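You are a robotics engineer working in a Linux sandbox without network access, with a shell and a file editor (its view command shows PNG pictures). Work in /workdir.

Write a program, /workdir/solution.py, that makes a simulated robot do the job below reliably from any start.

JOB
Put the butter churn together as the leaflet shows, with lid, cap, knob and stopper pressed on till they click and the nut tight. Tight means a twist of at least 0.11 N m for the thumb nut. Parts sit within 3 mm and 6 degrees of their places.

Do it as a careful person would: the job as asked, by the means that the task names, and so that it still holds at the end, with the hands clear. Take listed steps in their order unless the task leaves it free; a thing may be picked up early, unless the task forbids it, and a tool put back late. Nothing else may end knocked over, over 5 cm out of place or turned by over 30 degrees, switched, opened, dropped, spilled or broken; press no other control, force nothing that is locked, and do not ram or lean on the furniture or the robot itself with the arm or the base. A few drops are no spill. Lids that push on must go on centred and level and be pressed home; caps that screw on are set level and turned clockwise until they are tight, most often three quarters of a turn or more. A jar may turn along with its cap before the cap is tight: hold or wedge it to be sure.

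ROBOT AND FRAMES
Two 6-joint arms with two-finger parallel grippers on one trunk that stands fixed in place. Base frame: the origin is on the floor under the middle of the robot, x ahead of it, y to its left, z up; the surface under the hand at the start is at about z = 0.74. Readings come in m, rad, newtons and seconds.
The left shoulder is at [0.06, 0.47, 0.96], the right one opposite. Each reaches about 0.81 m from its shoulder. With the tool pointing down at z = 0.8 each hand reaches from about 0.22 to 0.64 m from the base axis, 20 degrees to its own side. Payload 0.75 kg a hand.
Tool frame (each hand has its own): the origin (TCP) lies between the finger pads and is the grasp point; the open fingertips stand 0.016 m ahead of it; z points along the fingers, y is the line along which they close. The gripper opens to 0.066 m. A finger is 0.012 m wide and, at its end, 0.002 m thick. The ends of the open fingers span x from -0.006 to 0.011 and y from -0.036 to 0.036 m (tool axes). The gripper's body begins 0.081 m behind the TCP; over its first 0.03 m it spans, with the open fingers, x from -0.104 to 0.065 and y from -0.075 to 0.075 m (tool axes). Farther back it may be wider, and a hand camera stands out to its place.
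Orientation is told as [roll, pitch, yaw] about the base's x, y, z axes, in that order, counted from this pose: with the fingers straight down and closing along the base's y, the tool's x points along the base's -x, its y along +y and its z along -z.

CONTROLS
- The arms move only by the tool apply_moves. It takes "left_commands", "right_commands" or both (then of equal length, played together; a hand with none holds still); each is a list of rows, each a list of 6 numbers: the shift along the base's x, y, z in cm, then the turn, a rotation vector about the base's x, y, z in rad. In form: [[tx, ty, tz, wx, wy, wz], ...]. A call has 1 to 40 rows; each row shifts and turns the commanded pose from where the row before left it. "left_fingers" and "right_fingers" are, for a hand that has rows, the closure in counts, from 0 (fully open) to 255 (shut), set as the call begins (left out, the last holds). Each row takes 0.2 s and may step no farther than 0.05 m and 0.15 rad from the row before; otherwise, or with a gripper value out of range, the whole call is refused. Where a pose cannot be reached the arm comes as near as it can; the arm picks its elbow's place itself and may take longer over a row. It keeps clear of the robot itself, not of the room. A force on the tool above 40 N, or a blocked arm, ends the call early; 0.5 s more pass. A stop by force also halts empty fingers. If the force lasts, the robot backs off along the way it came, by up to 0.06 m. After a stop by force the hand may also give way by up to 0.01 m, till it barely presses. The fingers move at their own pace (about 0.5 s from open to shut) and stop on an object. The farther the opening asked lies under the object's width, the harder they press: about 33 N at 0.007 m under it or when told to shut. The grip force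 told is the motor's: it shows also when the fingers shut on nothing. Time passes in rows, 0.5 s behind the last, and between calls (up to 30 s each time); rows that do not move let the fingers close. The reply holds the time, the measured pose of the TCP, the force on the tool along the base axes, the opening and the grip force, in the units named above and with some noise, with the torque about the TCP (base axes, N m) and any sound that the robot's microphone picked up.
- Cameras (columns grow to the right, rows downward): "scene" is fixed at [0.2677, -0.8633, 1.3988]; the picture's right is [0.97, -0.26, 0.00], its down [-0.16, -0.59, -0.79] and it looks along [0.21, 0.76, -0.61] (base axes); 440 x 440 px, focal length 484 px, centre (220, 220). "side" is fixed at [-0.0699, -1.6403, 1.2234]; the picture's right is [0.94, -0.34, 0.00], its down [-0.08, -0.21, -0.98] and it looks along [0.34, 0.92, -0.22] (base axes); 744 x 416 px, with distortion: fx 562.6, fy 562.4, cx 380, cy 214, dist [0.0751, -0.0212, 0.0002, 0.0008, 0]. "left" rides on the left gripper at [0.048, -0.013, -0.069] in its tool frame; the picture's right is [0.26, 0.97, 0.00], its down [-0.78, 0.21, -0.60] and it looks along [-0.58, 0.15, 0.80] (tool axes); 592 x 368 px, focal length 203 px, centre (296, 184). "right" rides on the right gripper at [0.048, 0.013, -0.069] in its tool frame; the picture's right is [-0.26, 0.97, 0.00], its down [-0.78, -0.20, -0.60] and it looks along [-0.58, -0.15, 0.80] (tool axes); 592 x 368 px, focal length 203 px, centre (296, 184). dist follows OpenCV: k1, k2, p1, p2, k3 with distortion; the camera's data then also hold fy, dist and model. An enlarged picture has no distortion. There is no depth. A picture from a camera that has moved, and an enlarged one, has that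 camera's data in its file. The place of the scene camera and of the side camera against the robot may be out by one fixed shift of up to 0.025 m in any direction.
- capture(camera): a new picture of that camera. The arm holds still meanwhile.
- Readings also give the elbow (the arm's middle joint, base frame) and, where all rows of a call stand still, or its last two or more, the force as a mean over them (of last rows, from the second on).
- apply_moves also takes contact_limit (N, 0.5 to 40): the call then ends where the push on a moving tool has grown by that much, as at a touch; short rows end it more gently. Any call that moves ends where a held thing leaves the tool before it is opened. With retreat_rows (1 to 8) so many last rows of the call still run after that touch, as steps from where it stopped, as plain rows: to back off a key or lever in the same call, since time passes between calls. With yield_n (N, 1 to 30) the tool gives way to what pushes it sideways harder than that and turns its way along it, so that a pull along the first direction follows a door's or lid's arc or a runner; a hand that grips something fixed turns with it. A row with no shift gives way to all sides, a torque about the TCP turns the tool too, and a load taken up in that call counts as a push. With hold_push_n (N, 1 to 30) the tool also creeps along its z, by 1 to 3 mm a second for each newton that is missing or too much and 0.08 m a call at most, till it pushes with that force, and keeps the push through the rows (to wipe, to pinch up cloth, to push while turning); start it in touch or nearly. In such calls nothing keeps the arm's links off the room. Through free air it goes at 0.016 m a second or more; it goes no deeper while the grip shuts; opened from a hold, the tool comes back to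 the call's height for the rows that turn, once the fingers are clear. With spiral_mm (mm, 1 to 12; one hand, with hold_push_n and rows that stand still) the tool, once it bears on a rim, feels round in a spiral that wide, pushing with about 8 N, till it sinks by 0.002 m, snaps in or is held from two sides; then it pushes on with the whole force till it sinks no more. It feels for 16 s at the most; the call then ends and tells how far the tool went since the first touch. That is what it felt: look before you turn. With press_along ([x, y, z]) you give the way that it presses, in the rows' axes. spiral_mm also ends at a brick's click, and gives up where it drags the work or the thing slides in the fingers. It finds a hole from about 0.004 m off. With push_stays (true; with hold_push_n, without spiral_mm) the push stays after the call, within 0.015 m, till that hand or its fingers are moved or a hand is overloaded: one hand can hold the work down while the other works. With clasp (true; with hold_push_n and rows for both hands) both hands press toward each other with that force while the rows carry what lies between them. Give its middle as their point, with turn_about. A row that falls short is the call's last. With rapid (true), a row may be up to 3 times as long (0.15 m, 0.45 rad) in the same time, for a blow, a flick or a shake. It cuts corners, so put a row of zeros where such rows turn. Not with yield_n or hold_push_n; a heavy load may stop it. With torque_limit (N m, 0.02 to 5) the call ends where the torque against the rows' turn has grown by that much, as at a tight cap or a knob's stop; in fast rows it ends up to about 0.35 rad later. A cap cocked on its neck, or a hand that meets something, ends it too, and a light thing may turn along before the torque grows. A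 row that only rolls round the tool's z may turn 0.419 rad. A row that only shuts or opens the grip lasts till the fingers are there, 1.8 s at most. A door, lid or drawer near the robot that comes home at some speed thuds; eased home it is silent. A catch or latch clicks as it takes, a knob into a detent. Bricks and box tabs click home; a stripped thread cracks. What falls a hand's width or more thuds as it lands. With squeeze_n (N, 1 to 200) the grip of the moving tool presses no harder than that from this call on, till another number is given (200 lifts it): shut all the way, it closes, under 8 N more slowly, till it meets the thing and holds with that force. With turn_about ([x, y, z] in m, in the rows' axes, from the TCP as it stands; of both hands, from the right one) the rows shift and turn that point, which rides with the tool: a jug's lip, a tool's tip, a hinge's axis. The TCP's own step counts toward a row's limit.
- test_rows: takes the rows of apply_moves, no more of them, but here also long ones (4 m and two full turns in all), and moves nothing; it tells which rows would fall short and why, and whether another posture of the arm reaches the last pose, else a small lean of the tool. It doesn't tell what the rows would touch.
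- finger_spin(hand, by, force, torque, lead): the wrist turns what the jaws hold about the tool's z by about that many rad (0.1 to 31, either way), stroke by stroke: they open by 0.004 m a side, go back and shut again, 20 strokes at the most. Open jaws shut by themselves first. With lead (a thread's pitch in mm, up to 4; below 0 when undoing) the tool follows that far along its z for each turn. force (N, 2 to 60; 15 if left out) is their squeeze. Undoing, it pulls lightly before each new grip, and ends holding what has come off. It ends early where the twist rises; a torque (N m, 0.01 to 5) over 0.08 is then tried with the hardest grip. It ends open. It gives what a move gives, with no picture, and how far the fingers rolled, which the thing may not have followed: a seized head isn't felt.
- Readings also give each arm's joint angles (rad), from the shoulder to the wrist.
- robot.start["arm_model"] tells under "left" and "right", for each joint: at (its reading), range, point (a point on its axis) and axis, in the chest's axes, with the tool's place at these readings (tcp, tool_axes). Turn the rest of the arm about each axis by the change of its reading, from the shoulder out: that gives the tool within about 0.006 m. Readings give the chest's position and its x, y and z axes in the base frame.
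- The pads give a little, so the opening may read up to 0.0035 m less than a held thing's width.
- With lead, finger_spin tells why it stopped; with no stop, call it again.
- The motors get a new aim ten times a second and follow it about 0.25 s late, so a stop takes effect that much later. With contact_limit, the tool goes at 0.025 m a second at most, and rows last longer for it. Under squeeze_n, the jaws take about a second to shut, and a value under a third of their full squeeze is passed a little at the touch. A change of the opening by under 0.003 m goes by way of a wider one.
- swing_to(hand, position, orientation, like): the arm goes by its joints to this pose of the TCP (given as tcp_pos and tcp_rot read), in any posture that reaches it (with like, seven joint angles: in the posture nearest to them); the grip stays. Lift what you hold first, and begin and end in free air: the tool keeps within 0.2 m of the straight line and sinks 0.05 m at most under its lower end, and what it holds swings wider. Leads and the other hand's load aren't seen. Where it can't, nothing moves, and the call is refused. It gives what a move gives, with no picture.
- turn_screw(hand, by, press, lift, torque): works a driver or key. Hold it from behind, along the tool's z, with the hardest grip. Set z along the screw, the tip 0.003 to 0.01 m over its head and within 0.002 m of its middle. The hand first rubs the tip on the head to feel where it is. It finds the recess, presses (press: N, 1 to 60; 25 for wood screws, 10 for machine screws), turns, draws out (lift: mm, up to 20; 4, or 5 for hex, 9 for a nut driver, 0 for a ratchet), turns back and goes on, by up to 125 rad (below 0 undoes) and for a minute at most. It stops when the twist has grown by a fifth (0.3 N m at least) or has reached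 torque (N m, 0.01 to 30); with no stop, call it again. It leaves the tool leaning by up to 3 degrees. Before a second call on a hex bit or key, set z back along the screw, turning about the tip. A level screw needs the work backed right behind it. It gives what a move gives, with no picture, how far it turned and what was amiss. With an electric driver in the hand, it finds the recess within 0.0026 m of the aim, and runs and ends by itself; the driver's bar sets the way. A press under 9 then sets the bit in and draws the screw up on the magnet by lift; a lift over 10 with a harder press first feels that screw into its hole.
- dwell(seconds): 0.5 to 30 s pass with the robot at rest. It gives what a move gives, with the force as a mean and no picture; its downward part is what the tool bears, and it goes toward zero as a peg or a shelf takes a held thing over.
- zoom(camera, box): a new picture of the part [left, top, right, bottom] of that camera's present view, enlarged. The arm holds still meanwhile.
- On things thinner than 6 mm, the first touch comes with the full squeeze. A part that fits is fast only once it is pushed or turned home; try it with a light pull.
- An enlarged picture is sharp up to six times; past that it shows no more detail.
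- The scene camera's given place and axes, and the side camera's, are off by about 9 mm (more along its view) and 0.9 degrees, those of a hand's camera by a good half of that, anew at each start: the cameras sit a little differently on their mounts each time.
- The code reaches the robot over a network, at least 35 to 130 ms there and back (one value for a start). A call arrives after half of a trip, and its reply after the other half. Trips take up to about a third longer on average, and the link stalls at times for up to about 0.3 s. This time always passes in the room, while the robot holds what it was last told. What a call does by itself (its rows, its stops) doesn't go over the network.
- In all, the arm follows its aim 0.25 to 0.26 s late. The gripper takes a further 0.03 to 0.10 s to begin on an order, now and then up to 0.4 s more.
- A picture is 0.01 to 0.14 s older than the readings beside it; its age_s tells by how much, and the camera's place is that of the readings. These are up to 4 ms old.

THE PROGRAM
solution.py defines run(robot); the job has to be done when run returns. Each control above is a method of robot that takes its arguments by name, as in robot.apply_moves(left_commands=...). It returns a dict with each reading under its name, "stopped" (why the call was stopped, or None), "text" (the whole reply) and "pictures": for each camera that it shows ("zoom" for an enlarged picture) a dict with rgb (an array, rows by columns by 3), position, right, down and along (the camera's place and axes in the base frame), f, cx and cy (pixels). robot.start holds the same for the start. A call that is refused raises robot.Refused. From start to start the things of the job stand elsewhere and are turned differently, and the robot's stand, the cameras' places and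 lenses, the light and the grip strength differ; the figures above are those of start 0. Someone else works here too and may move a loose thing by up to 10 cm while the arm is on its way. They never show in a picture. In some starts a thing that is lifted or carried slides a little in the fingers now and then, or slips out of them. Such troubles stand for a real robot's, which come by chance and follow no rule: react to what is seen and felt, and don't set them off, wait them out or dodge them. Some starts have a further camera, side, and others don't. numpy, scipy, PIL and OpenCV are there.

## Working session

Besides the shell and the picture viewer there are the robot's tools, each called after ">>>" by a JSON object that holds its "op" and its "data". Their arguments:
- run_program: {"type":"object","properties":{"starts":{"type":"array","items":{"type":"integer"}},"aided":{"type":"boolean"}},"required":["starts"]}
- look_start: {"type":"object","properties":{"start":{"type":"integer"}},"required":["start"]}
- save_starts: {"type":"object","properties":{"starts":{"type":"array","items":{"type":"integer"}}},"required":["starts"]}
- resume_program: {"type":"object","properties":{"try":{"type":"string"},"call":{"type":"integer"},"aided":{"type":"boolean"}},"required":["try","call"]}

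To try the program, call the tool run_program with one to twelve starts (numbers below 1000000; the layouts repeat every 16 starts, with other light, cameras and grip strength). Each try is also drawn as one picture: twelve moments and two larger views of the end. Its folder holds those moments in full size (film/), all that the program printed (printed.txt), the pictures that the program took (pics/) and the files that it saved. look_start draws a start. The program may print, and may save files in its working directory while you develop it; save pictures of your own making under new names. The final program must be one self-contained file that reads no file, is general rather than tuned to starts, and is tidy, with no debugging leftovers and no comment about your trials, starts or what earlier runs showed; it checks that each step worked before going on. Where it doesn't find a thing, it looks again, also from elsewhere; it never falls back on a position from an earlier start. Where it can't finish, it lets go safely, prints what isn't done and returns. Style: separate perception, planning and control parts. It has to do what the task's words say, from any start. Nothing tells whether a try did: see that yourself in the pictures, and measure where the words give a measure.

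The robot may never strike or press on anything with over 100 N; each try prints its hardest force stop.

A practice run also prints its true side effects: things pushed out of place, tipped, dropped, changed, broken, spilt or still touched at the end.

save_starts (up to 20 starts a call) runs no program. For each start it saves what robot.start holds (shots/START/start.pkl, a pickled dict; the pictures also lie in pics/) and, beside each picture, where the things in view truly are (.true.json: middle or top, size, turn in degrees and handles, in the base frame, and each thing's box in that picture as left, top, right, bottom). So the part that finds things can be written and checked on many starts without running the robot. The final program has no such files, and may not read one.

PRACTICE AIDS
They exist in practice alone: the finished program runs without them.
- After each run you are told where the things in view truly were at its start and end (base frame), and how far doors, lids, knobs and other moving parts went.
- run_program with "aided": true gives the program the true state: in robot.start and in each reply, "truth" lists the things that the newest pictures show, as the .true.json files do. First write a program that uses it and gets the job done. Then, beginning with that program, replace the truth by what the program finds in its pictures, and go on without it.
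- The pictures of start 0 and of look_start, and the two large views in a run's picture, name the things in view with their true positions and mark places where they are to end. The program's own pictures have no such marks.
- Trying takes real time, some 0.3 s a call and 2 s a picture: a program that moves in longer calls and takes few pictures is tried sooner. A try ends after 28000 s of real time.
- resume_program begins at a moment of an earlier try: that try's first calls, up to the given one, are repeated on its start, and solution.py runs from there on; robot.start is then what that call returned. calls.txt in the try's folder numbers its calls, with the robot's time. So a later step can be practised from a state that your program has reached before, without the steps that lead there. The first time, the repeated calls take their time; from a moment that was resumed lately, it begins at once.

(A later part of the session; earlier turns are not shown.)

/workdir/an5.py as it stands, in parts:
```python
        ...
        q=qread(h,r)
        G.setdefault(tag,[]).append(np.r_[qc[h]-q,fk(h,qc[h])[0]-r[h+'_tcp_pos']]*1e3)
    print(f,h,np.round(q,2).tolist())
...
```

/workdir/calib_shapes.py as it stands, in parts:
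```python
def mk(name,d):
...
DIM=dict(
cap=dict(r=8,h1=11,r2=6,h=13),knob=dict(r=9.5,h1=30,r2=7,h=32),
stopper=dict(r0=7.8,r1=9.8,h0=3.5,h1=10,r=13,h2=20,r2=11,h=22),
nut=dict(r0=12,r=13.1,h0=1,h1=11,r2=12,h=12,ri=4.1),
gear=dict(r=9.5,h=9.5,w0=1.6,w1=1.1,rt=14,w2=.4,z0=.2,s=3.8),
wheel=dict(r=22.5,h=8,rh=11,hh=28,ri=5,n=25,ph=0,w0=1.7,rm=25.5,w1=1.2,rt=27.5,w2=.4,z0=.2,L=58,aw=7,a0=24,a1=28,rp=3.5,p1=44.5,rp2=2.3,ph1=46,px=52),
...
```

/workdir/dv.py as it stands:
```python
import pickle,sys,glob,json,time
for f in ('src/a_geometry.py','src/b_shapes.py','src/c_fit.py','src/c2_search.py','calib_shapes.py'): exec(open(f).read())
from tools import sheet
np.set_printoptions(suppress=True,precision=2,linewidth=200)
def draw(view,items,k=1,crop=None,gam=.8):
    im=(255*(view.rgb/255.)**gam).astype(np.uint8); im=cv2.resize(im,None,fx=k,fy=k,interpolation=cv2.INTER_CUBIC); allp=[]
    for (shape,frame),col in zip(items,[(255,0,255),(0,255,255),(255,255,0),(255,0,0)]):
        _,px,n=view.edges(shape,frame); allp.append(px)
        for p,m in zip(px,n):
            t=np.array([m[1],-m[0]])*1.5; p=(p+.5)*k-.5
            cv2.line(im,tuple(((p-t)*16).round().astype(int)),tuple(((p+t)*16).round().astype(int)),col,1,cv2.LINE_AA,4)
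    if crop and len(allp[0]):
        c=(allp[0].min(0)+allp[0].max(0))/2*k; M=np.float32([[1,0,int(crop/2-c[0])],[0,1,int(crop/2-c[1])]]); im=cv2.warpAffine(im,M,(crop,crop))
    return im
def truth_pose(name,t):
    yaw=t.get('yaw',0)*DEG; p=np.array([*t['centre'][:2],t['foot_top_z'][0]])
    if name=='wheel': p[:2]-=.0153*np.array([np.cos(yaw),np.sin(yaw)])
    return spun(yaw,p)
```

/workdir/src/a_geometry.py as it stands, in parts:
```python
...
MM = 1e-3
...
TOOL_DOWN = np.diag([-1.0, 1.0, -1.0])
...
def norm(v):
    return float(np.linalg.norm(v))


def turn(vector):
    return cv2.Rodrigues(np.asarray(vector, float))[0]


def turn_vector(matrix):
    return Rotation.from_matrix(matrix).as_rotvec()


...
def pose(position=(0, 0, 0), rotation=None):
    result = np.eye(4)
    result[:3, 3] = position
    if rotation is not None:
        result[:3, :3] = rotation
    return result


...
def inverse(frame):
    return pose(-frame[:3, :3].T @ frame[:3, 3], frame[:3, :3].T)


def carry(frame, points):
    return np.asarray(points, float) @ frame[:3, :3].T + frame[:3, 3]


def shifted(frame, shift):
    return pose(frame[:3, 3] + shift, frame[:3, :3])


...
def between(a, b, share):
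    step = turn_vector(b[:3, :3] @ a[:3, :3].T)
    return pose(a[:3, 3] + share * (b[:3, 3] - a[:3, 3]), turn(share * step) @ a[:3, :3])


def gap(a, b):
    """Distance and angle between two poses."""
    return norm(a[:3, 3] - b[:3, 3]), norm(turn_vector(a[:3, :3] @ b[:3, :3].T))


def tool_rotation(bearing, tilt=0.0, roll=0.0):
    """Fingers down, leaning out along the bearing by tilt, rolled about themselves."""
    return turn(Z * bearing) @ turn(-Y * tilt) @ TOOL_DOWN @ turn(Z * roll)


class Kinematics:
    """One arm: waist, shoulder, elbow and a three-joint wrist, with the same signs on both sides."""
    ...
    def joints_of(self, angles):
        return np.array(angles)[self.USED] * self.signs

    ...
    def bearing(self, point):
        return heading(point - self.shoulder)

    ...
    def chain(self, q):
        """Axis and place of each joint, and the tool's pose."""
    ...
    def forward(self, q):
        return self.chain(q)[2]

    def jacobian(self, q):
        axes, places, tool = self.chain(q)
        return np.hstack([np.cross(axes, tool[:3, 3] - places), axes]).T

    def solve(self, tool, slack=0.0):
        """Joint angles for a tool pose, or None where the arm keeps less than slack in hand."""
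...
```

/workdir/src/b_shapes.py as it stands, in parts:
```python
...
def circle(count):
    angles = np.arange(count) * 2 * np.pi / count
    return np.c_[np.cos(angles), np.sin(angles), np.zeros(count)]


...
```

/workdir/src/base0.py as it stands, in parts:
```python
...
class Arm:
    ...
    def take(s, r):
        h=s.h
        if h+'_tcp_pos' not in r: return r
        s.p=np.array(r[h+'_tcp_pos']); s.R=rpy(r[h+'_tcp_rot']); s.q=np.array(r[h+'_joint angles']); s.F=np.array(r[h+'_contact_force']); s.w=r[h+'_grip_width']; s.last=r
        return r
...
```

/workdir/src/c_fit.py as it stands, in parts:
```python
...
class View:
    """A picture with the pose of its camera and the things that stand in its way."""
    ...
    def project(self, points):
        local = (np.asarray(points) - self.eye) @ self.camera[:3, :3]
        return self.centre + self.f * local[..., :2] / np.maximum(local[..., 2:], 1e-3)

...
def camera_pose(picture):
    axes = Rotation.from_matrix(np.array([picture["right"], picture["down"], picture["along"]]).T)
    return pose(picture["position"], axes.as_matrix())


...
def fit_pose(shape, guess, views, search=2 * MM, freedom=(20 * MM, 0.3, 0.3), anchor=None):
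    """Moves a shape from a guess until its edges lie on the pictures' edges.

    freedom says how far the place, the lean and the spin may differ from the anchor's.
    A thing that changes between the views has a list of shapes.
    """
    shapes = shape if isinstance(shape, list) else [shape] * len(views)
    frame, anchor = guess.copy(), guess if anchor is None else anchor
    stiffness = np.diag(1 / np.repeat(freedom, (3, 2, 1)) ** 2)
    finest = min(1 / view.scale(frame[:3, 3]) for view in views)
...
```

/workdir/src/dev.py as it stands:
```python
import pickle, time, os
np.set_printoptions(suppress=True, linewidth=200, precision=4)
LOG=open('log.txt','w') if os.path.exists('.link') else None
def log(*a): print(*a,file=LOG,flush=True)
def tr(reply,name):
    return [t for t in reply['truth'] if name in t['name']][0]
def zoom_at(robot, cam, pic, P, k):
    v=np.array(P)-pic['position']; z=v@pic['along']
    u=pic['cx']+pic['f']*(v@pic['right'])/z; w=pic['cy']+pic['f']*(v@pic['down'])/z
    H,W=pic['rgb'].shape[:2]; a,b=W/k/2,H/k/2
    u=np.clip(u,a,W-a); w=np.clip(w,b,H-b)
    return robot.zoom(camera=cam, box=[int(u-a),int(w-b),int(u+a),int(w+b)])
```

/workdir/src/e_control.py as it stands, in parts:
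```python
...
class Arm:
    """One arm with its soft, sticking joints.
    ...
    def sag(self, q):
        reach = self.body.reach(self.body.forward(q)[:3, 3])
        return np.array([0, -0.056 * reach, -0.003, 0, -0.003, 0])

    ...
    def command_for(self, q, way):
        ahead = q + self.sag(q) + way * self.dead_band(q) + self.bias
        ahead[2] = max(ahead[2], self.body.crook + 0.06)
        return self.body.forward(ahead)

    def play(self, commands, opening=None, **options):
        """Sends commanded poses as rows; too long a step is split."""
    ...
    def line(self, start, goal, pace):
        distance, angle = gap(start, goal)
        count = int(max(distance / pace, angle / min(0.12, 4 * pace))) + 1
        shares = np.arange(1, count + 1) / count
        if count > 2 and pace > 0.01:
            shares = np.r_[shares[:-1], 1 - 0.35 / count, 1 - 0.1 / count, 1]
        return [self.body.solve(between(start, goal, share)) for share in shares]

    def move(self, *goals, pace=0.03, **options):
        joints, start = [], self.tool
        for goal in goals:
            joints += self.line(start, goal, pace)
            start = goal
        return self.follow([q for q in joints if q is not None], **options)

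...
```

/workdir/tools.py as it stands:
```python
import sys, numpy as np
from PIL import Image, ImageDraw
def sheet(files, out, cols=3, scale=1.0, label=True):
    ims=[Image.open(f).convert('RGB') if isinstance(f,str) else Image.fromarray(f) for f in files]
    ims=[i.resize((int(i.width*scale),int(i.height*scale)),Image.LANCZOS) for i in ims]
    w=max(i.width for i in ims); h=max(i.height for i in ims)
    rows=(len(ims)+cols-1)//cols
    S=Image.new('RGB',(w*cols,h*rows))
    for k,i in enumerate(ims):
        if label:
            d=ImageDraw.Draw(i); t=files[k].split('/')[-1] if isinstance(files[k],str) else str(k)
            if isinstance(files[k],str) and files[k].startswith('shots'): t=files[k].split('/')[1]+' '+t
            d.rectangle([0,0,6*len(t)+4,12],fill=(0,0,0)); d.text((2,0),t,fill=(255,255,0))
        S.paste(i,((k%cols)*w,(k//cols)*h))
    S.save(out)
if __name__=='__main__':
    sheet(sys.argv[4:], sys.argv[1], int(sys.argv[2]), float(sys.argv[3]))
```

View /workdir/tmp/a.png

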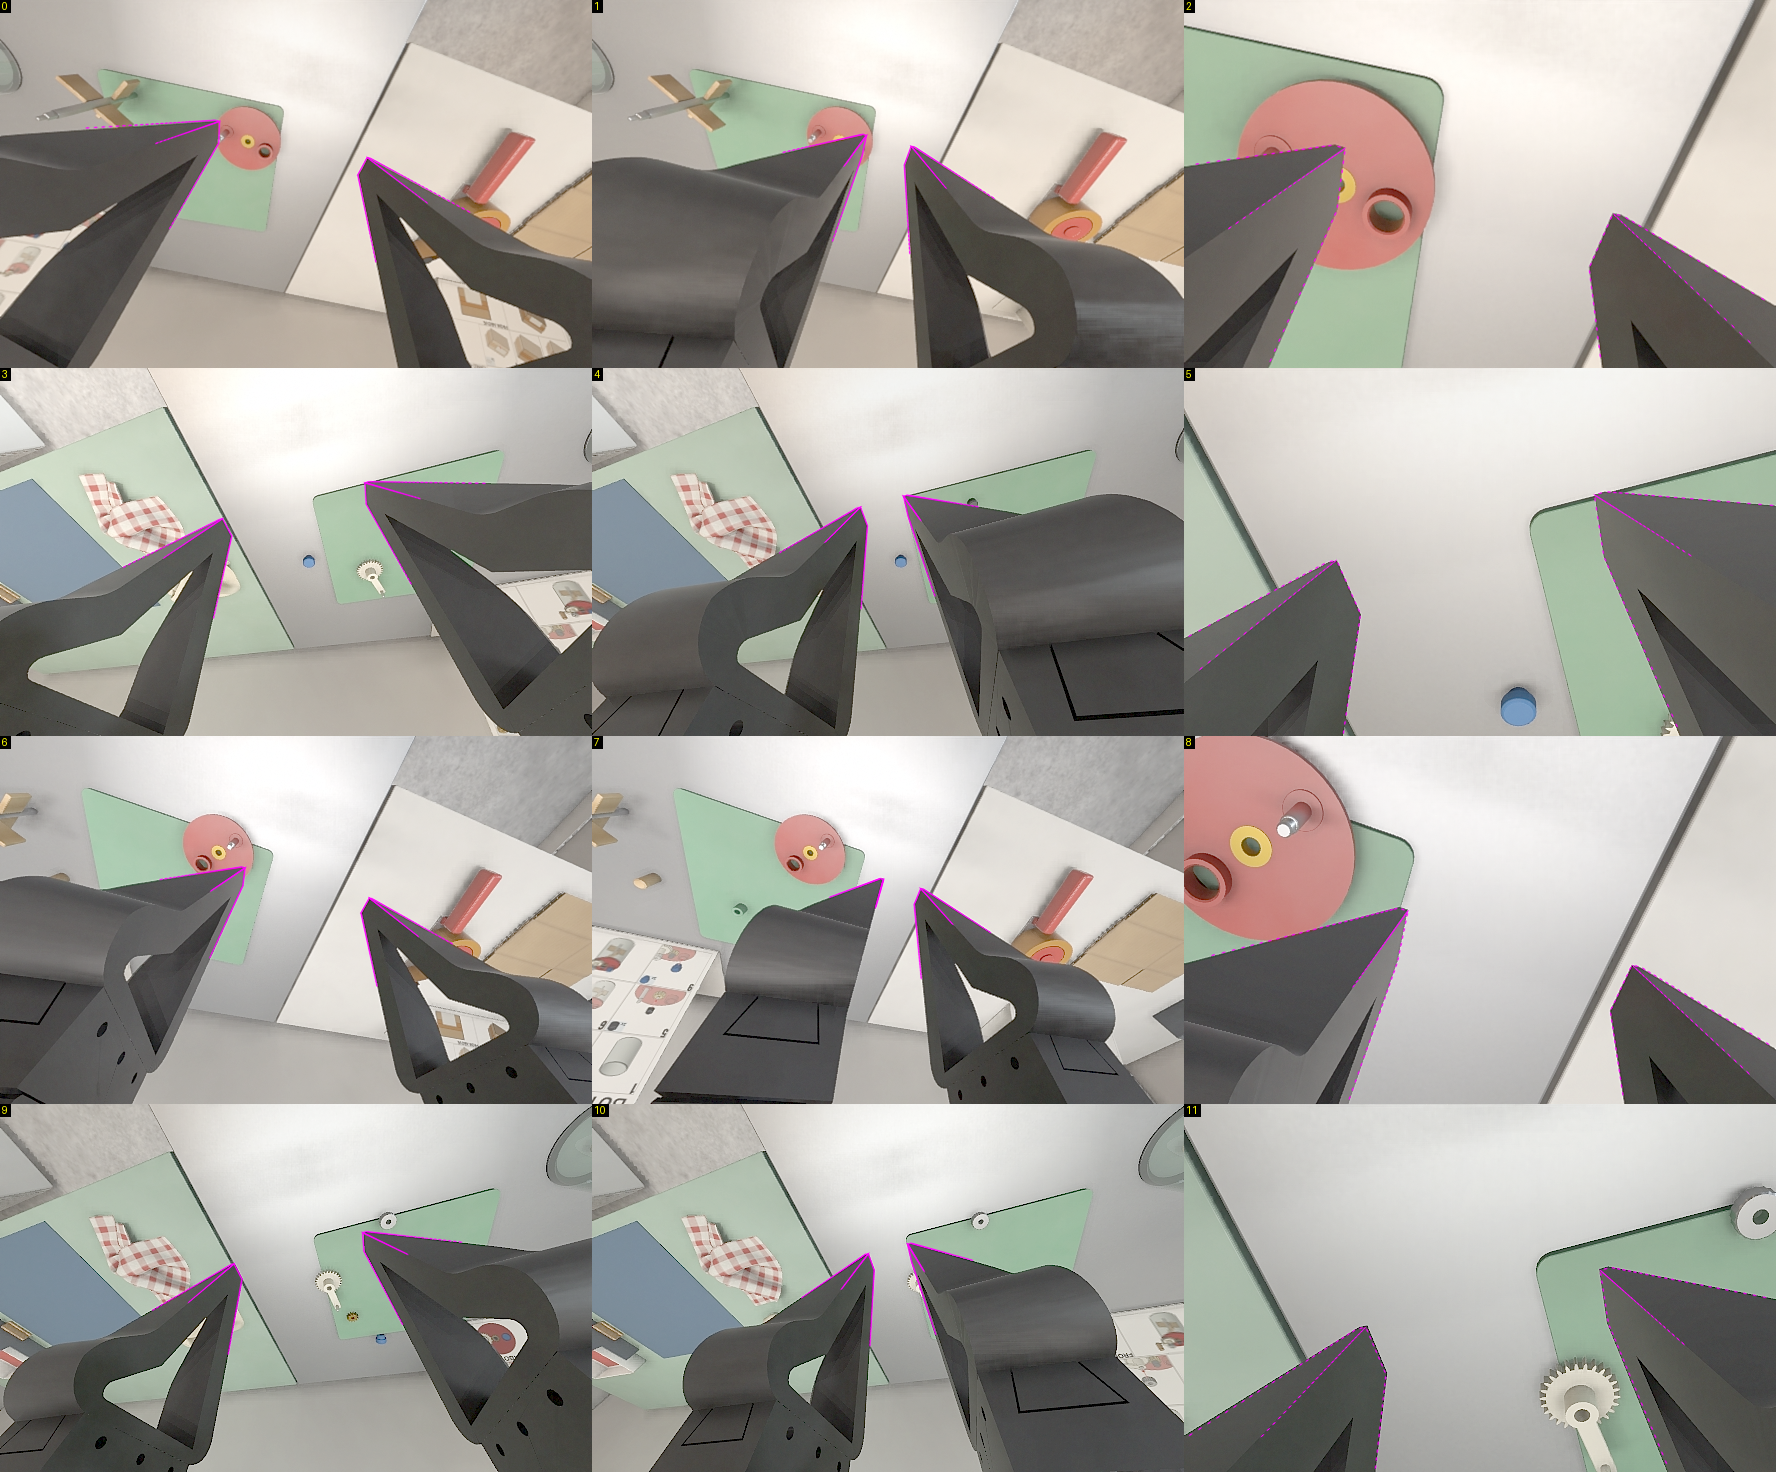

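```bash
cd /workdir && cat >> calib_shapes.py <<'E'
DIM['jaws']=dict(w=66,a0=6,b0=3.94,i0=-.1,o0=1.63,a1=13.53,b1=17.53,i1=3.73,o1=18.59)
E
cat > tmp/t2.py <<'E'
exec(open('dv.py').read())
def toolpose(r,h): return pose(r[h+'_tcp_pos'],Rotation.from_euler('xyz',r[h+'_tcp_rot']).as_matrix()@TOOL_DOWN)
for s in range(4):
    st=pickle.load(open(f'shots/{s}/start.pkl','rb'))
    for h in ('left','right'):
        c=inverse(toolpose(st,h))@camera_pose(st['pictures'][h]); print(c[:3,3]*1e3,turn_vector(c[:3,:3])*1e3, st['pictures'][h]['f'])
V=pickle.load(open(f'runs/011_start11/views.pkl','rb'))
vs=[];Ss=[]
for i in range(4):
    for p in V[i]['pics']:
        vs.append(View(p,inverse(V[i]['tool'])@camera_pose(p))); Ss.append(mk('jaws',{**DIM['jaws'],'w':V[i]['w']*1e3}))
F=fit_pose(Ss,pose((-.00176,.00767,.0085)),vs,2*MM,(.006,.01,.01),anchor=pose()); print(F.score,F.frame[:3,3])
ims=[]
for i,side in ((0,-1),(1,1),(2,1)):
    v=vs[2*i]; w=V[i]['w']
    zz,xx=np.meshgrid(np.arange(20,-90,-.2),np.arange(-35,45,.2),indexing='ij')
    P=np.stack([xx*MM,side*(w/2+(16-zz)*.1*MM),zz*MM],-1)
    px=v.project(carry(F.frame,P)).astype(np.float32)
    im=cv2.remap((255*(v.rgb/255.)**.45).astype(np.uint8),px,None,cv2.INTER_CUBIC)
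    for z in range(20,-90,-10): cv2.line(im,(0,(20-z)*5),(400,(20-z)*5),(255,255,0),1); cv2.putText(im,str(z),(0,(20-z)*5+12),0,.4,(255,0,0))
    for x in range(-30,45,10): cv2.line(im,((x+35)*5,0),((x+35)*5,550),(255,255,0),1); cv2.putText(im,str(x),((x+35)*5,10),0,.4,(255,0,0))
    ims.append(im)
sheet(ims,'tmp/a.png',3,1.2)
E
python3 tmp/t2.py
```

```text
[ 48.69 -13.11 -69.  ] [-545.65 -418.55 1262.64] 203.4
[ 47.4   12.85 -69.34] [-449.33 -582.06 1757.35] 203.4
[ 46.87 -13.22 -68.94] [-543.5  -416.75 1263.72] 203.4
[ 48.28  12.95 -69.42] [-446.5  -581.51 1758.85] 203.4
[ 48.87 -12.63 -69.31] [-545.4  -418.62 1263.07] 203.4
[ 47.4   12.99 -69.52] [-448.38 -583.24 1759.84] 203.4
[ 48.36 -11.98 -68.97] [-544.62 -418.15 1263.87] 203.4
[ 47.31  12.29 -69.71] [-447.98 -579.63 1759.17] 203.4
0.8644245493025626 [-0.    0.01  0.01]
```

View /workdir/tmp/a.png

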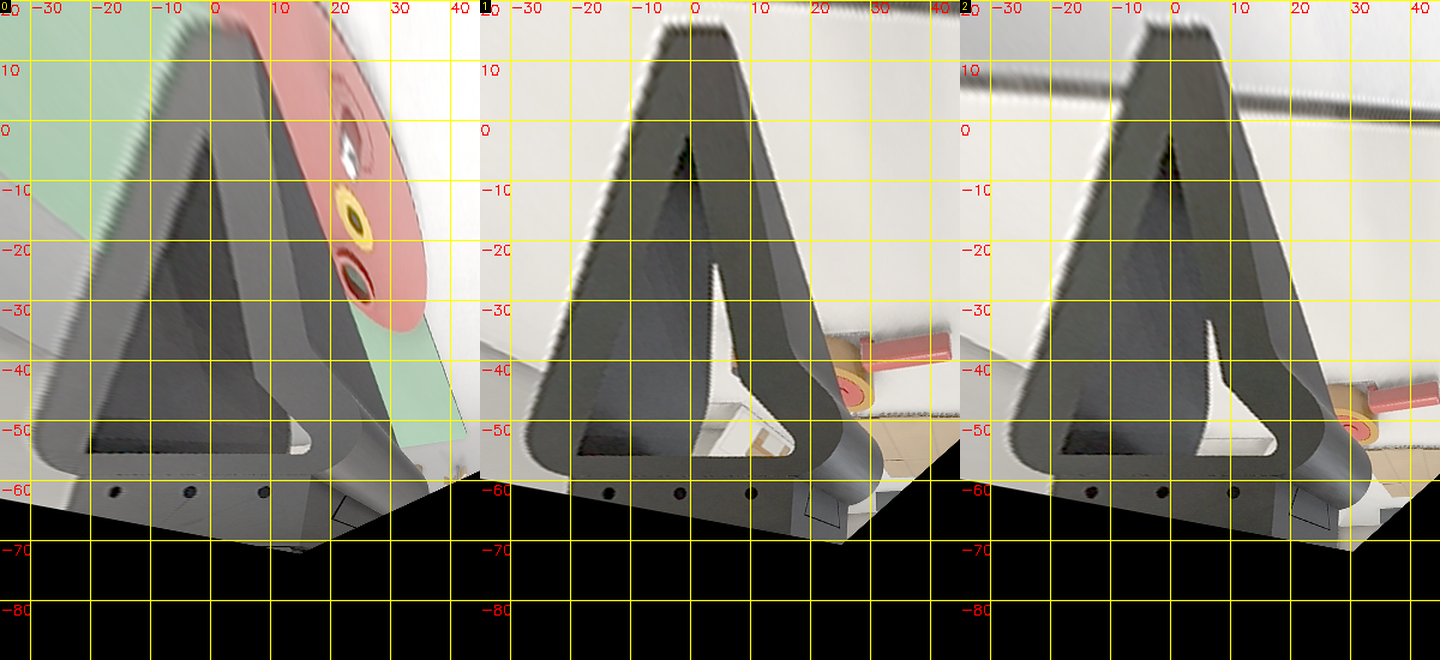

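```bash
cd /workdir && cat > exp7.py <<'E'


def run(robot):
    rng=np.random.default_rng(1); data=[]
    A={h:Arm(robot,h) for h in ('left','right')}
    first={h:(a.tool.copy(),a.q.copy()) for h,a in A.items()}
    def park(a):
        p=np.array([.33,.47*np.sign(a.body.shoulder[1]),1.03]); a.move(pose(p,tool_rotation(0)))
    for a in A.values(): park(a)
    for h,a in A.items():
        sg=np.sign(a.body.shoulder[1]); n=0
        while n<16:
            low=n>=9
            p=np.array([rng.uniform(.27,.31),sg*rng.uniform(-.03,.3),rng.uniform(.8,.95)]) if low else np.array([rng.uniform(.35,.7),sg*rng.uniform(.2,.5),rng.uniform(.98,1.05)])
            T=pose(p,tool_rotation(a.body.bearing(p),rng.uniform(-.05,.2) if low else rng.uniform(-.2,1.),rng.uniform(-.5,.5) if low else rng.uniform(-1.5,1.5))@turn(X*rng.uniform(-.15,.15)))
            q=a.body.solve(T,.008)
            if q is None: continue
            if n==9: a.move(pose((.3,sg*.2,1.0),tool_rotation(-sg*.8)))
            n+=1; a.move(T)
            for k in range(2):
                way=rng.choice([-1.,1.],6) if k==0 else -way
                back=a.command_for(q-way*.015,-way); end=a.command_for(q,way)
                a.play([back]*2+[between(back,end,s) for s in (0.35,0.6,0.8,0.93,1,1)])
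                data.append((h,way,a.command.copy(),a.tool.copy(),a.q.copy(),a.force.copy()))
        a.move(pose((.3,sg*.2,1.0),tool_rotation(-sg*.8))); park(a)
    pickle.dump((first,data,{h:a.body.__dict__ for h,a in A.items()}),open('sag.pkl','wb'))
E
cat src/a_geometry.py src/e_control.py src/dev.py exp7.py > solution.py
```

```text
(no output)
```

>>> {"op": "run_program", "data": {"starts": [0,5,9], "aided": true}}

```text
start 0: the program ran to its end; ended at 241 s after 104 calls; force stops 0; side effects: none; picture: runs/012_start0/film.png
truly, at the start (base frame, m): churn jar middle [0.438, -0.024, 0.805], turned 177.0 degrees; churn paddle middle [0.423, 0.212, 0.822], turned 142.0 degrees; small gear middle [0.576, -0.279, 0.753], turned -115.0 degrees; crank wheel middle [0.628, -0.395, 0.771], turned 19.0 degrees; churn lid middle [0.442, 0.406, 0.777], turned -101.0 degrees; shaft cap middle [0.461, -0.371, 0.754], turned 146.0 degrees; thumb nut middle [0.622, -0.189, 0.754], turned 154.0 degrees; crank knob middle [0.658, -0.096, 0.756], turned -125.0 degrees; filler stopper middle [0.559, -0.525, 0.751], turned -61.0 degrees; parts board middle [0.535, 0.319, 0.753], turned -84.0 degrees; parts board middle [0.572, -0.337, 0.744], turned -90.0 degrees
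truly, at the end (base frame, m): churn jar middle [0.438, -0.024, 0.805], turned 177.0 degrees; churn paddle middle [0.423, 0.212, 0.822], turned 142.0 degrees; small gear middle [0.576, -0.279, 0.753], turned -115.0 degrees; crank wheel middle [0.628, -0.395, 0.771], turned 19.0 degrees; churn lid middle [0.442, 0.406, 0.777], turned -101.0 degrees; shaft cap middle [0.461, -0.371, 0.754], turned 146.0 degrees; thumb nut middle [0.622, -0.189, 0.754], turned 154.0 degrees; crank knob middle [0.658, -0.096, 0.756], turned -125.0 degrees; filler stopper middle [0.559, -0.525, 0.751], turned -61.0 degrees; parts board middle [0.535, 0.319, 0.753], turned -84.0 degrees; parts board middle [0.572, -0.337, 0.744], turned -90.0 degrees

start 5: the program ran to its end; ended at 240 s after 104 calls; force stops 0; side effects: none; picture: runs/012_start5/film.png
truly, at the start (base frame, m): churn jar middle [0.4, -0.065, 0.805], turned 91.0 degrees; churn paddle middle [0.506, 0.089, 0.814], turned 30.0 degrees; small gear middle [0.643, -0.385, 0.753], turned 85.0 degrees; crank wheel middle [0.435, -0.434, 0.771], turned -58.0 degrees; churn lid middle [0.516, 0.373, 0.777], turned -101.0 degrees; shaft cap middle [0.441, -0.338, 0.754], turned 63.0 degrees; thumb nut middle [0.642, -0.492, 0.754], turned -78.0 degrees; crank knob middle [0.6, -0.003, 0.756], turned 149.0 degrees; filler stopper middle [0.695, -0.327, 0.759], turned -175.0 degrees; parts board middle [0.559, -0.371, 0.744], turned -86.0 degrees
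truly, at the end (base frame, m): churn jar middle [0.4, -0.065, 0.805], turned 91.0 degrees; churn paddle middle [0.506, 0.089, 0.814], turned 30.0 degrees; small gear middle [0.643, -0.385, 0.753], turned 85.0 degrees; crank wheel middle [0.435, -0.434, 0.771], turned -58.0 degrees; churn lid middle [0.516, 0.373, 0.777], turned -101.0 degrees; shaft cap middle [0.441, -0.338, 0.754], turned 63.0 degrees; thumb nut middle [0.642, -0.492, 0.754], turned -78.0 degrees; crank knob middle [0.6, -0.003, 0.756], turned 149.0 degrees; filler stopper middle [0.695, -0.327, 0.759], turned -175.0 degrees; parts board middle [0.559, -0.371, 0.744], turned -86.0 degrees; parts board middle [0.567, 0.295, 0.753], turned -90.0 degrees

start 9: the program ran to its end; ended at 250 s after 104 calls; force stops 0; side effects: none; picture: runs/012_start9/film.png
truly, at the start (base frame, m): churn jar middle [0.491, 0.114, 0.805], turned -38.0 degrees; churn paddle middle [0.59, 0.279, 0.822], turned -155.0 degrees; small gear middle [0.679, 0.17, 0.745], turned 120.0 degrees; crank wheel middle [0.612, -0.336, 0.771], turned -129.0 degrees; churn lid middle [0.604, 0.442, 0.777], turned -37.0 degrees; shaft cap middle [0.399, -0.016, 0.746], turned -150.0 degrees; thumb nut middle [0.609, -0.211, 0.754], turned -110.0 degrees; crank knob middle [0.527, -0.217, 0.764], turned -120.0 degrees; filler stopper middle [0.41, -0.309, 0.759], turned -4.0 degrees; parts board middle [0.551, -0.234, 0.744], turned -92.0 degrees
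truly, at the end (base frame, m): churn jar middle [0.491, 0.114, 0.805], turned -38.0 degrees; churn paddle middle [0.59, 0.279, 0.822], turned -155.0 degrees; small gear middle [0.679, 0.17, 0.745], turned 120.0 degrees; crank wheel middle [0.612, -0.336, 0.771], turned -129.0 degrees; churn lid middle [0.604, 0.442, 0.777], turned -37.0 degrees; shaft cap middle [0.399, -0.016, 0.746], turned -150.0 degrees; thumb nut middle [0.609, -0.211, 0.754], turned -110.0 degrees; crank knob middle [0.527, -0.217, 0.764], turned -120.0 degrees; filler stopper middle [0.41, -0.309, 0.759], turned -4.0 degrees; parts board middle [0.539, 0.406, 0.753], turned -99.0 degrees; checked cloth middle [0.387, -0.745, 0.754]; parts board middle [0.551, -0.234, 0.744], turned -92.0 degrees; muslin middle [0.575, -0.716, 0.755]
```

```bash
cd /workdir && cat > tmp/t2.py <<'E'
exec(open('dv.py').read())
from scipy.optimize import least_squares
sets=[]
for s in (0,5,9):
    first,data,bod=pickle.load(open(f'runs/012_start{s}/sag.pkl','rb'))
    for h in bod:
        K=Kinematics.__new__(Kinematics); K.__dict__=bod[h]
        sets.append((K,first[h],[d[1:] for d in data if d[0]==h]))
def levers(K,q):
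    ax,pl,T=K.chain(q)
    def tq(j,p): return np.cross(p-pl[j],-Z)@ax[j]
    return ax,pl,T,tq
def model(K,q,way,P,fr):
    ax,pl,T,tq=levers(K,q)
    hand=carry(T,[P[0],0,-P[1]])
    tau=np.array([0]+[P[2]*tq(j,hand)+(P[3]*tq(j,pl[3]) if j<3 else 0)+(P[4]*tq(j,pl[2]) if j<2 else 0) for j in range(1,6)])
    return -tau*np.r_[0,1/265,P[5]/227,P[6]/10.4,P[7]/37,P[6]/10.4]+way*(P[8:14]+P[14]*np.abs(tau)*np.array([0,1/265,1/227,0,0,0]))*fr
def res(x,full=False):
    P=x[:15]; out=[]
    for k,(K,first,D) in enumerate(sets):
        o=x[15+7*k:22+7*k]
        for way,C,T,q,F in D:
            Ct=pose(C[:3,3]+o[:3],C[:3,:3]@turn(o[3:6])); qc=K.solve(Ct); qq=K.solve(T)
            if qc is None or qq is None: continue
            out.append(qc-qq-model(K,qq,way,P,o[6]))
    out=np.array(out)
    return out if full else np.r_[out.ravel(),(x[21::7]-1)*.003,(x[5:8]-1)*.002]
x0=np.r_[0,.1,5,5,5,1,1,1,.002,.01,.008,.003,.004,.0025,.1,np.tile([0,0,0,0,0,0,1],6)]
r=least_squares(res,x0,loss='soft_l1',f_scale=.002,max_nfev=12)
np.set_printoptions(precision=4)
print(r.x[:15]); print(r.x[15:].reshape(6,7)); R=res(r.x,True); print(R.std(0),R.mean(0),len(R))
for k,(K,first,D) in enumerate(sets):
    o=r.x[15+7*k:22+7*k]; Ct=pose(first[0][:3,3]+o[:3],first[0][:3,:3]@turn(o[3:6])); q=K.solve(first[0])
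    print(turn_vector(Ct[:3,:3]@TOOL_DOWN.T),K.solve(Ct)-q-model(K,q,0,r.x[:15],1))
print((R[:32]*1e3).round(1))
E
python3 tmp/t2.py
```

```text
Traceback (most recent call last):
  File "/workdir/tmp/t2.py", line 29, in <module>
    r=least_squares(res,x0,loss='soft_l1',f_scale=.002,max_nfev=12)
ValueError: could not broadcast input array from shape (723,) into shape (1161,)
```

```bash
cd /workdir && sed -i 's/if qc is None or qq is None: continue/if qc is None or qq is None: out.append(np.ones(6)*.05); continue/; s/max_nfev=12)/max_nfev=15,x_scale=np.r_[.05,.05,5,5,5,1,1,1,[.003]*6,.1,np.tile([.003]*6+[.2],6)])/' tmp/t2.py && time python3 tmp/t2.py
```

```text
[-0.0204  0.1331  4.3468  8.9647  1.8689  0.3819  0.128   0.3348  0.0019  0.0085 -0.001   0.0017  0.0038  0.002   0.4468]
[[ 0.     -0.0002  0.0126  0.0191 -0.0157  0.0021  1.0459]
 [-0.0009 -0.0007  0.0051 -0.0112 -0.0119 -0.0005  0.9546]
 [-0.0012  0.0009  0.0122  0.0235 -0.0116 -0.0001  0.956 ]
 [ 0.0001  0.0003  0.0066 -0.0107 -0.0165 -0.      1.0556]
 [-0.001   0.002   0.0069  0.0147 -0.0123  0.0001  1.0292]
 [-0.0016 -0.0005  0.01   -0.0176 -0.0139  0.0002  0.9796]]
[0.0021 0.0023 0.0036 0.0045 0.0034 0.0054] [ 0.0003  0.      0.     -0.0002 -0.0003  0.0003] 192
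[-0.0091 -0.0067 -0.0041] [-0.0009  0.0079 -0.0026  0.001   0.0046  0.0012]
[ 0.0062 -0.0029  0.0025] [-0.001   0.0064  0.0034  0.0021 -0.0005 -0.0011]
[-0.0115 -0.0046 -0.002 ] [-0.0011  0.0062  0.0007 -0.0014  0.0009 -0.0013]
[ 0.0047 -0.0075  0.0021] [-0.0001  0.0066  0.0011  0.0018 -0.0001 -0.0002]
[-0.0077 -0.0073 -0.0001] [ 0.0016  0.0035  0.0032 -0.001   0.0007  0.0017]
[ 0.0076 -0.0059  0.0019] [0.0022 0.0047 0.0037 0.0005 0.0008 0.0023]
[[ -0.7  -3.1   2.6   0.7  -0.8  -1.9]
 [  1.9   0.7  -4.1  -5.    4.2   7.8]
 [  3.2  -3.7  -1.5  -8.8   1.3   9.4]
 [  0.1  -0.5  -3.    4.8   0.4  -0.5]
 [ -1.   -3.8  -1.3  -2.5  -7.9   4. ]
 [  1.2  -4.1   3.7  -2.5  -1.    1.5]
 [  1.9  -1.1  -4.   -4.8   2.3   1.2]
 [ -1.1   0.2  -1.9   4.1   0.6  -3.5]
 [ -0.8  -1.9   2.9   0.3  -2.4   1.9]
 [ -1.3  -0.5  -3.9  -6.9   3.1   8.7]
 [  0.8  -1.7 -10.8  -1.7   7.8   3.5]
 [  0.8   6.4  -0.3  -2.1   1.3   4.9]
 [ -0.8  -2.5  -0.2  -0.1  -0.8   2.6]
 [ -2.9  -3.9   0.1   1.3  -2.2  -1.3]
 [ -0.7  -1.7   3.9  -1.4  -5.9   2.9]
 [ -1.    2.7  -4.9   2.3   3.8  -4.3]
 [  1.6  -1.3   3.3  -5.4  -1.1   8.4]
 [ -2.6  -0.2  -2.7   1.8  -1.5  -1.6]
 [  0.6   1.6  -2.4  -0.4   3.7  -1. ]
 [  0.6   1.6   2.    0.4  -5.5   1.8]
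 [ -3.2   1.7  -3.7   3.   -0.   -3.1]
 [ -2.3   0.7   0.1   2.4  -1.   -1.7]
 [ -1.4   2.4  -1.4   6.8  -4.7  -3.1]
 [ -1.7  -0.3  -1.7   4.2  -1.8  -3.7]
 [ -4.1   2.1  -5.8   2.5   0.4  -4. ]
 [ -0.6   0.9  -1.1   0.4  -4.5  -1.8]
 [ -0.6  -1.3   0.2   0.7  -4.7  -2.2]
 [  0.4   0.9  -0.1  -1.5   3.    3.9]
 [ -4.1   2.8  -3.4  -1.    2.7  -2.1]
 [ -0.4   1.2  -4.    0.3   0.5   1.6]
 [ -1.3  -0.2   1.8  -1.3  -5.6  -2.2]
 [ -1.2   0.9  -1.1  -1.2  -2.8  -2.8]]
real	0m35.833s
user	0m36.903s
sys	0m0.056s
```

```bash
cd /workdir && cat > src/e_control.py <<'E'


# =============================================================================
# Control
# =============================================================================

class Arm:
    """One arm with its soft, sticking joints.

    A joint comes to rest off its command by its sag under gravity and by a dead
    band on the side it came from. Paths are commanded that much ahead, and what
    still differs is trimmed away by the readings.
    """

    STIFFNESS = np.array([43.0, 265.0, 227.0, 10.4, 37.0, 10.4])

    def __init__(self, robot, hand):
        self.robot, self.hand = robot, hand
        self.body = Kinematics(robot.start, hand)
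        self.take(robot.start)
        self.start_afresh()

    def take(self, reply):
        key = self.hand + "_"
        self.tool = pose(reply[key + "tcp_pos"],
                         Rotation.from_euler("xyz", reply[key + "tcp_rot"]).as_matrix() @ TOOL_DOWN)
        self.width = reply[key + "grip_width"]
        self.force = np.array(reply.get(key + "mean force", reply[key + "contact_force"]))
        self.moment = np.array(reply[key + "moment"])
        self.q = self.body.solve(self.tool)
        if self.q is None:
            self.q = self.body.joints_of(reply[key + "joint angles"])
        self.reply = reply
        return reply

    def start_afresh(self):
        """Takes the robot's command, which it does not tell, to be what holds the arm where it is."""
        self.way, self.trim = np.zeros(6), np.zeros(6)
        self.shift, self.twist = np.zeros(3), np.eye(3)
        self.command = self.command_for(self.q)

    def sag_and_band(self, q):
        axes, places, tool = self.body.chain(q)
        weights = ((1.9, places[2], 2), (9.0, places[3], 3), (4.3, carry(tool, [-0.02, 0, -0.133]), 6))
        load = sum(weight * np.sum(np.cross(point - places, -Z) * axes, axis=1) * (np.arange(6) < joints)
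                   for weight, point, joints in weights)
        return (-load * [0, 0.0038, 0.0017, 0.012, 0.009, 0],
                np.abs(load) * [0, 0.0017, 0.0017, 0, 0, 0] + [0.0019, 0.0085, 0, 0.0017, 0.0038, 0.002])

    def command_for(self, q, push=None):
        sag, band = self.sag_and_band(q)
        ahead = q + sag + self.way * band + self.trim
        if push is not None:
            ahead += self.body.jacobian(q).T @ push / self.STIFFNESS
        ahead[2] = max(ahead[2], self.body.crook + 0.05)
        command = self.body.forward(ahead)
        return pose(command[:3, 3] + self.shift, command[:3, :3] @ self.twist)

    def play(self, commands, opening=None, **options):
        """Sends commanded poses as rows; too long a step is split."""
        rows = []
        for command in commands:
            shift = command[:3, 3] - self.command[:3, 3]
            twist = turn_vector(command[:3, :3] @ self.command[:3, :3].T)
            count = int(max(norm(shift) / 0.048, norm(twist) / 0.145)) + 1
            rows += [[float(v) for v in np.r_[shift * 100, twist] / count]] * count
            self.command = command
        if opening is not None:
            options[self.hand + "_fingers"] = int(np.clip(round(255 * (1 - opening / FULL_OPENING)), 0, 255))
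        for first in range(0, len(rows), 40):
            self.take(self.robot.apply_moves(**{self.hand + "_commands": rows[first:first + 40]}, **options))
            if self.reply["stopped"]:
                self.start_afresh()
                break
        return self.reply

    def follow(self, joints, **options):
        commands, last = [], self.q
        for q in joints:
            moving = np.abs(q - last) > 0.0007
            self.way = np.where(moving, np.sign(q - last), self.way)
            last = np.where(moving, q, last)
            commands.append(self.command_for(q))
        return self.play(commands, **options)

    def line(self, start, goal, pace):
        distance, angle = gap(start, goal)
        count = int(max(distance / pace, angle / min(0.12, 5 * pace))) + 1
        shares = np.arange(1, count + 1) / count
        shares = np.r_[0.3 / count, shares[:-1], 1 - 0.4 / count, 1 - 0.12 / count, 1]
        return [self.body.solve(between(start, goal, share)) for share in shares]

    def move(self, *goals, pace=0.03, **options):
        joints, start = [], self.tool
        for goal in goals:
            joints += self.line(start, goal, pace)
            start = goal
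        return self.follow([q for q in joints if q is not None], **options)

    def learn(self, goal, gain):
        self.shift += gain * (goal[:3, 3] - self.tool[:3, 3])
        self.twist = self.twist @ turn(gain * turn_vector(self.tool[:3, :3].T @ goal[:3, :3]))

    def home_in(self, goal, tolerance, tries=6):
        """Trims the command until the readings are on the goal."""
        for _ in range(tries):
            distance, angle = gap(goal, self.tool)
            if distance < tolerance and angle < 0.008:
                return True
            aim = goal if angle > 0.008 else pose(goal[:3, 3], self.tool[:3, :3])
            q = self.body.solve(aim)
            miss = q - self.q
            way = np.where(np.abs(miss) > 0.0006, np.sign(miss), np.sign(self.way))
            self.trim += np.where(way == np.sign(self.way), miss, 0.5 * miss)
            self.way = np.where(way == np.sign(self.way), self.way, 0.75 * way)
            end = self.command_for(self.body.solve(goal))
            self.play([between(self.command, end, share) for share in (0.5, 0.8, 1, 1)])
        return False

    def grip(self, opening, rows=4, **options):
        return self.play([self.command] * rows, opening, **options)
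E
cat > exp8.py <<'E'

FULL_OPENING=.066
def run(robot):
    rng=np.random.default_rng(1)
    A={h:Arm(robot,h) for h in ('left','right')}
    def park(a):
        p=np.array([.33,.47*np.sign(a.body.shoulder[1]),1.03]); a.move(pose(p,tool_rotation(0)))
    for a in A.values(): park(a)
    a=A['right']; a.move(pose((.29,-.2,1.0),tool_rotation(.8)))
    def err(T): return ((a.tool[:3,3]-T[:3,3])*1e3).round(1)
    for n in range(14):
        p=np.array([.28,rng.uniform(-.03,.0),.93]) if n%2 else np.array([.28,rng.uniform(-.3,-.05),.80])
        T=pose(p,tool_rotation(a.body.bearing(p),rng.uniform(-.05,.05),rng.uniform(-.5,.5)))
        a.trim*=0
        a.move(T); e=[err(T)]; a.learn(T,.3)
        for dz in (0,.02,.03):
            U=shifted(T,-Z*dz)
            if dz: a.move(U,pace=.006); e.append('|'); e.append(err(U))
            for k in range(6):
                if a.home_in(U,.0004,1): break
                e.append(round(gap(U,a.tool)[0]*1e3,1))
        log(n,*e,(a.shift*1e3).round(1),(a.trim*1e3).round(0))
E
cat src/a_geometry.py src/e_control.py src/dev.py exp8.py > solution.py
```

```text
(no output)
```

>>> {"op": "run_program", "data": {"starts": [9], "aided": true}}

```text
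start 9: the program ran to its end; ended at 442 s after 282 calls; force stops 0; side effects: none; picture: runs/013_start9/film.png
truly, at the start (base frame, m): churn jar middle [0.491, 0.114, 0.805], turned -38.0 degrees; churn paddle middle [0.59, 0.279, 0.822], turned -155.0 degrees; small gear middle [0.679, 0.17, 0.745], turned 120.0 degrees; crank wheel middle [0.612, -0.336, 0.771], turned -129.0 degrees; churn lid middle [0.604, 0.442, 0.777], turned -37.0 degrees; shaft cap middle [0.399, -0.016, 0.746], turned -150.0 degrees; thumb nut middle [0.609, -0.211, 0.754], turned -110.0 degrees; crank knob middle [0.527, -0.217, 0.764], turned -120.0 degrees; filler stopper middle [0.41, -0.309, 0.759], turned -4.0 degrees; parts board middle [0.551, -0.234, 0.744], turned -92.0 degrees
truly, at the end (base frame, m): churn jar middle [0.491, 0.114, 0.805], turned -38.0 degrees; churn paddle middle [0.59, 0.279, 0.822], turned -155.0 degrees; small gear middle [0.679, 0.17, 0.745], turned 120.0 degrees; crank wheel middle [0.612, -0.336, 0.771], turned -129.0 degrees; churn lid middle [0.604, 0.442, 0.777], turned -37.0 degrees; shaft cap middle [0.399, -0.016, 0.746], turned -150.0 degrees; thumb nut middle [0.609, -0.211, 0.754], turned -110.0 degrees; crank knob middle [0.527, -0.217, 0.764], turned -120.0 degrees; filler stopper middle [0.41, -0.309, 0.759], turned -4.0 degrees; parts board middle [0.539, 0.406, 0.753], turned -99.0 degrees; parts board middle [0.551, -0.234, 0.744], turned -92.0 degrees
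```

```bash
cd /workdir && cat runs/013_start9/log.txt
```

```text
0 [-1.4 -2.5 -3.8] 1.7 1.5 1.4 0.7 0.9 2.5 | [-0.2 -0.1  0.7] 0.5 1.9 1.1 1.7 1.7 1.1 | [0.5 1.2 1.6] 1.4 2.0 1.8 0.9 2.3 2.0 [0.4 0.7 1.1] [ -6.  -8.   0.  12.   1. -14.]
1 [ 1.4  1.5 -2.9] 2.7 1.3 0.9 1.2 1.1 0.8 | [-1.1  0.3  0.1] 1.3 0.7 0.7 0.7 2.5 1.0 | [ 1.5 -0.1 -1.5] 5.5 1.6 1.8 0.6 2.1 0.6 [0.  0.3 2. ] [-2. -4.  3.  5. -6. -4.]
2 [0.2 1.8 1.4] 1.3 1.4 2.3 1.0 1.0 1.0 | [-0.1 -0.8 -0.9] 3.0 0.7 0.5 0.7 2.4 2.4 | [0.2 1.  0.2] 1.0 1.3 1.3 1.1 0.9 1.3 [-0.1 -0.3  1.6] [-0. -4. -2.  3.  4. -4.]
3 [ 0.8 -1.  -0.9] 1.4 1.6 0.6 0.4 0.1 | [ 0.3 -0.5  0.6] 2.5 1.1 1.5 1.5 2.3 2.1 | [0.8 1.2 0.5] 2.2 1.3 0.7 1.6 0.7 1.6 [-0.3  0.1  1.9] [ -2. -12.  12.   4.  -9.  -4.]
4 [-0.2  2.  -1. ] 2.0 2.0 1.3 0.6 0.8 1.1 | [ 1.3  1.4 -0.3] 1.2 0.2 | [-0.3 -0.2  0.7] 1.9 1.7 0.3 [-0.2 -0.5  2.2] [ -1.  -2. -10.  -0.  12.  -1.]
5 [-0.1 -0.6 -1.7] 1.5 1.8 0.6 1.2 1.2 0.6 | [-0.7  0.5 -1.1] 3.0 1.5 0.8 1.1 1.8 1.4 | [-0.4  0.9 -0.1] 0.6 0.5 1.4 1.2 2.5 1.5 [-0.2 -0.4  2.7] [-0.  2.  1. -0. -2. -0.]
6 [ 0.7  1.7 -1.1] 2.1 1.6 1.3 2.3 0.9 0.7 | [ 0.2  0.8 -0.2] 2.1 1.5 1.5 1.2 0.9 1.4 | [1.7 1.8 0.1] 1.0 1.1 0.5 0.9 0.9 0.5 [-0.4 -0.9  3. ] [-4.  1. -4. -0.  2. -4.]
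7 [-0.1 -0.5  0.1] 0.4 | [-0.4  0.3 -0.2] 0.8 1.1 0.7 1.0 1.6 1.5 | [-0.6  1.3  1.6] 1.9 1.0 0.6 1.0 1.2 2.0 [-0.4 -0.7  3. ] [-3.  2. -5.  0.  2. -3.]
8 [-0.2  3.1  0.9] 4.9 3.7 0.8 2.0 1.5 1.3 | [-1.2 -0.5 -0.7] 2.4 2.0 1.1 1.2 0.7 1.0 | [ 1.  -0.1  1. ] 0.6 2.0 1.7 0.5 0.3 1.0 [-0.3 -1.7  2.7] [ -0.   4. -11.   1.   2.  -1.]
9 [-1.8 -1.6  0.5] 1.8 1.7 0.7 1.0 1.8 3.6 | [-0.8  2.   1. ] 1.6 2.7 2.0 2.3 2.3 2.5 | [-0.3 -1.1 -3.4] 2.7 1.2 1.3 1.3 1.1 0.8 [ 0.2 -1.2  2.6] [  1.   1. -15.   2.  14.   0.]
10 [-0.3 -0.2  1.1] 0.6 0.5 0.5 0.5 0.7 0.8 | [1.1 0.7 0.7] 0.7 0.6 0.7 0.5 0.2 | [-0.2 -0.2 -0.8] 0.8 0.5 1.2 0.7 0.9 0.4 [ 0.3 -1.1  2.2] [ 2. -2.  4. -3. -6.  2.]
11 [ 1.5  1.  -0.2] 2.3 3.2 2.8 2.9 2.0 1.5 | [ 0.4 -0.7 -0.2] 2.7 1.7 2.1 2.9 1.2 0.6 | [ 0.3 -1.  -2. ] 4.9 2.5 1.3 1.4 1.1 0.7 [-0.1 -1.4  2.3] [-1.  1. -1.  0. -2. -1.]
12 [1.4 0.4 1.9] 1.5 2.0 1.8 1.4 1.0 1.5 | [0.4 0.8 0.8] 0.7 0.4 0.5 1.8 1.8 0.7 | [-0.4  0.7  1.2] 2.4 2.1 1.9 1.8 2.9 1.9 [-0.6 -1.5  1.7] [-0. -2. -5. -1.  3. -0.]
13 [-1.  -1.3  0.1] 1.3 2.0 0.6 2.3 1.0 1.0 | [-0.2 -0.6 -1.2] 2.0 0.9 0.8 0.7 0.3 | [-0.5 -0.1  1.4] 1.3 2.9 0.8 1.1 0.8 0.6 [-0.3 -1.1  1.7] [-3. -0. -4. -0.  4. -1.]
```

```bash
cd /workdir && cat > exp8.py <<'E'

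FULL_OPENING=.066
def run(robot):
    a=Arm(robot,'right'); b=Arm(robot,'left'); b.move(pose((.33,.47,1.03),tool_rotation(0)))
    p=np.array([.28,-.02,.92]); T=pose(p,tool_rotation(a.body.bearing(p)))
    a.move(pose((.29,-.2,1.0),tool_rotation(.8)),T); q0=a.q.copy(); out=[]
    c0=a.command.copy(); qc=a.body.solve(c0)
    for j,amp,n in ((0,.008,10),(4,.014,10),(2,.016,10),(1,.03,15)):
        for s in list(range(1,n+1))+list(range(n-1,-n-1,-1))+list(range(-n+1,1)):
            q=qc.copy(); q[j]+=amp*s/n
            a.play([a.body.forward(q)]); out.append((j,q-qc,a.q-q0,a.tool[:3,3]-p))
    pickle.dump(out,open('steps.pkl','wb'))
E
cat src/a_geometry.py src/e_control.py src/dev.py exp8.py > solution.py
cat >> tools.py <<'E'

def plot(panels,out,w=600,h=300,cols=3):
    import cv2
    ims=[]
    for title,ys in panels:
        im=np.full((h,w,3),255,np.uint8); ys=[np.asarray(y,float) for y in ys]; lo=min(y.min() for y in ys); hi=max(y.max() for y in ys)+1e-9
        for y,c in zip(ys,[(0,0,0),(255,0,0),(0,160,0),(0,0,255),(200,0,200),(0,180,180),(230,140,0)]):
            P=np.c_[np.linspace(5,w-5,len(y)),h-10-(y-lo)/(hi-lo)*(h-30)].astype(np.int32); cv2.polylines(im,[P],False,c,1,cv2.LINE_AA)
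            for p in P: cv2.circle(im,tuple(int(v) for v in p),2,c,-1)
        cv2.putText(im,f'{title} [{lo:.2f},{hi:.2f}]',(30,14),0,.5,(0,0,0)); cv2.rectangle(im,(0,0),(w-1,h-1),(0,0,0)); ims.append(im)
    sheet(ims,out,cols,1,False)
E
```

```text
(no output)
```

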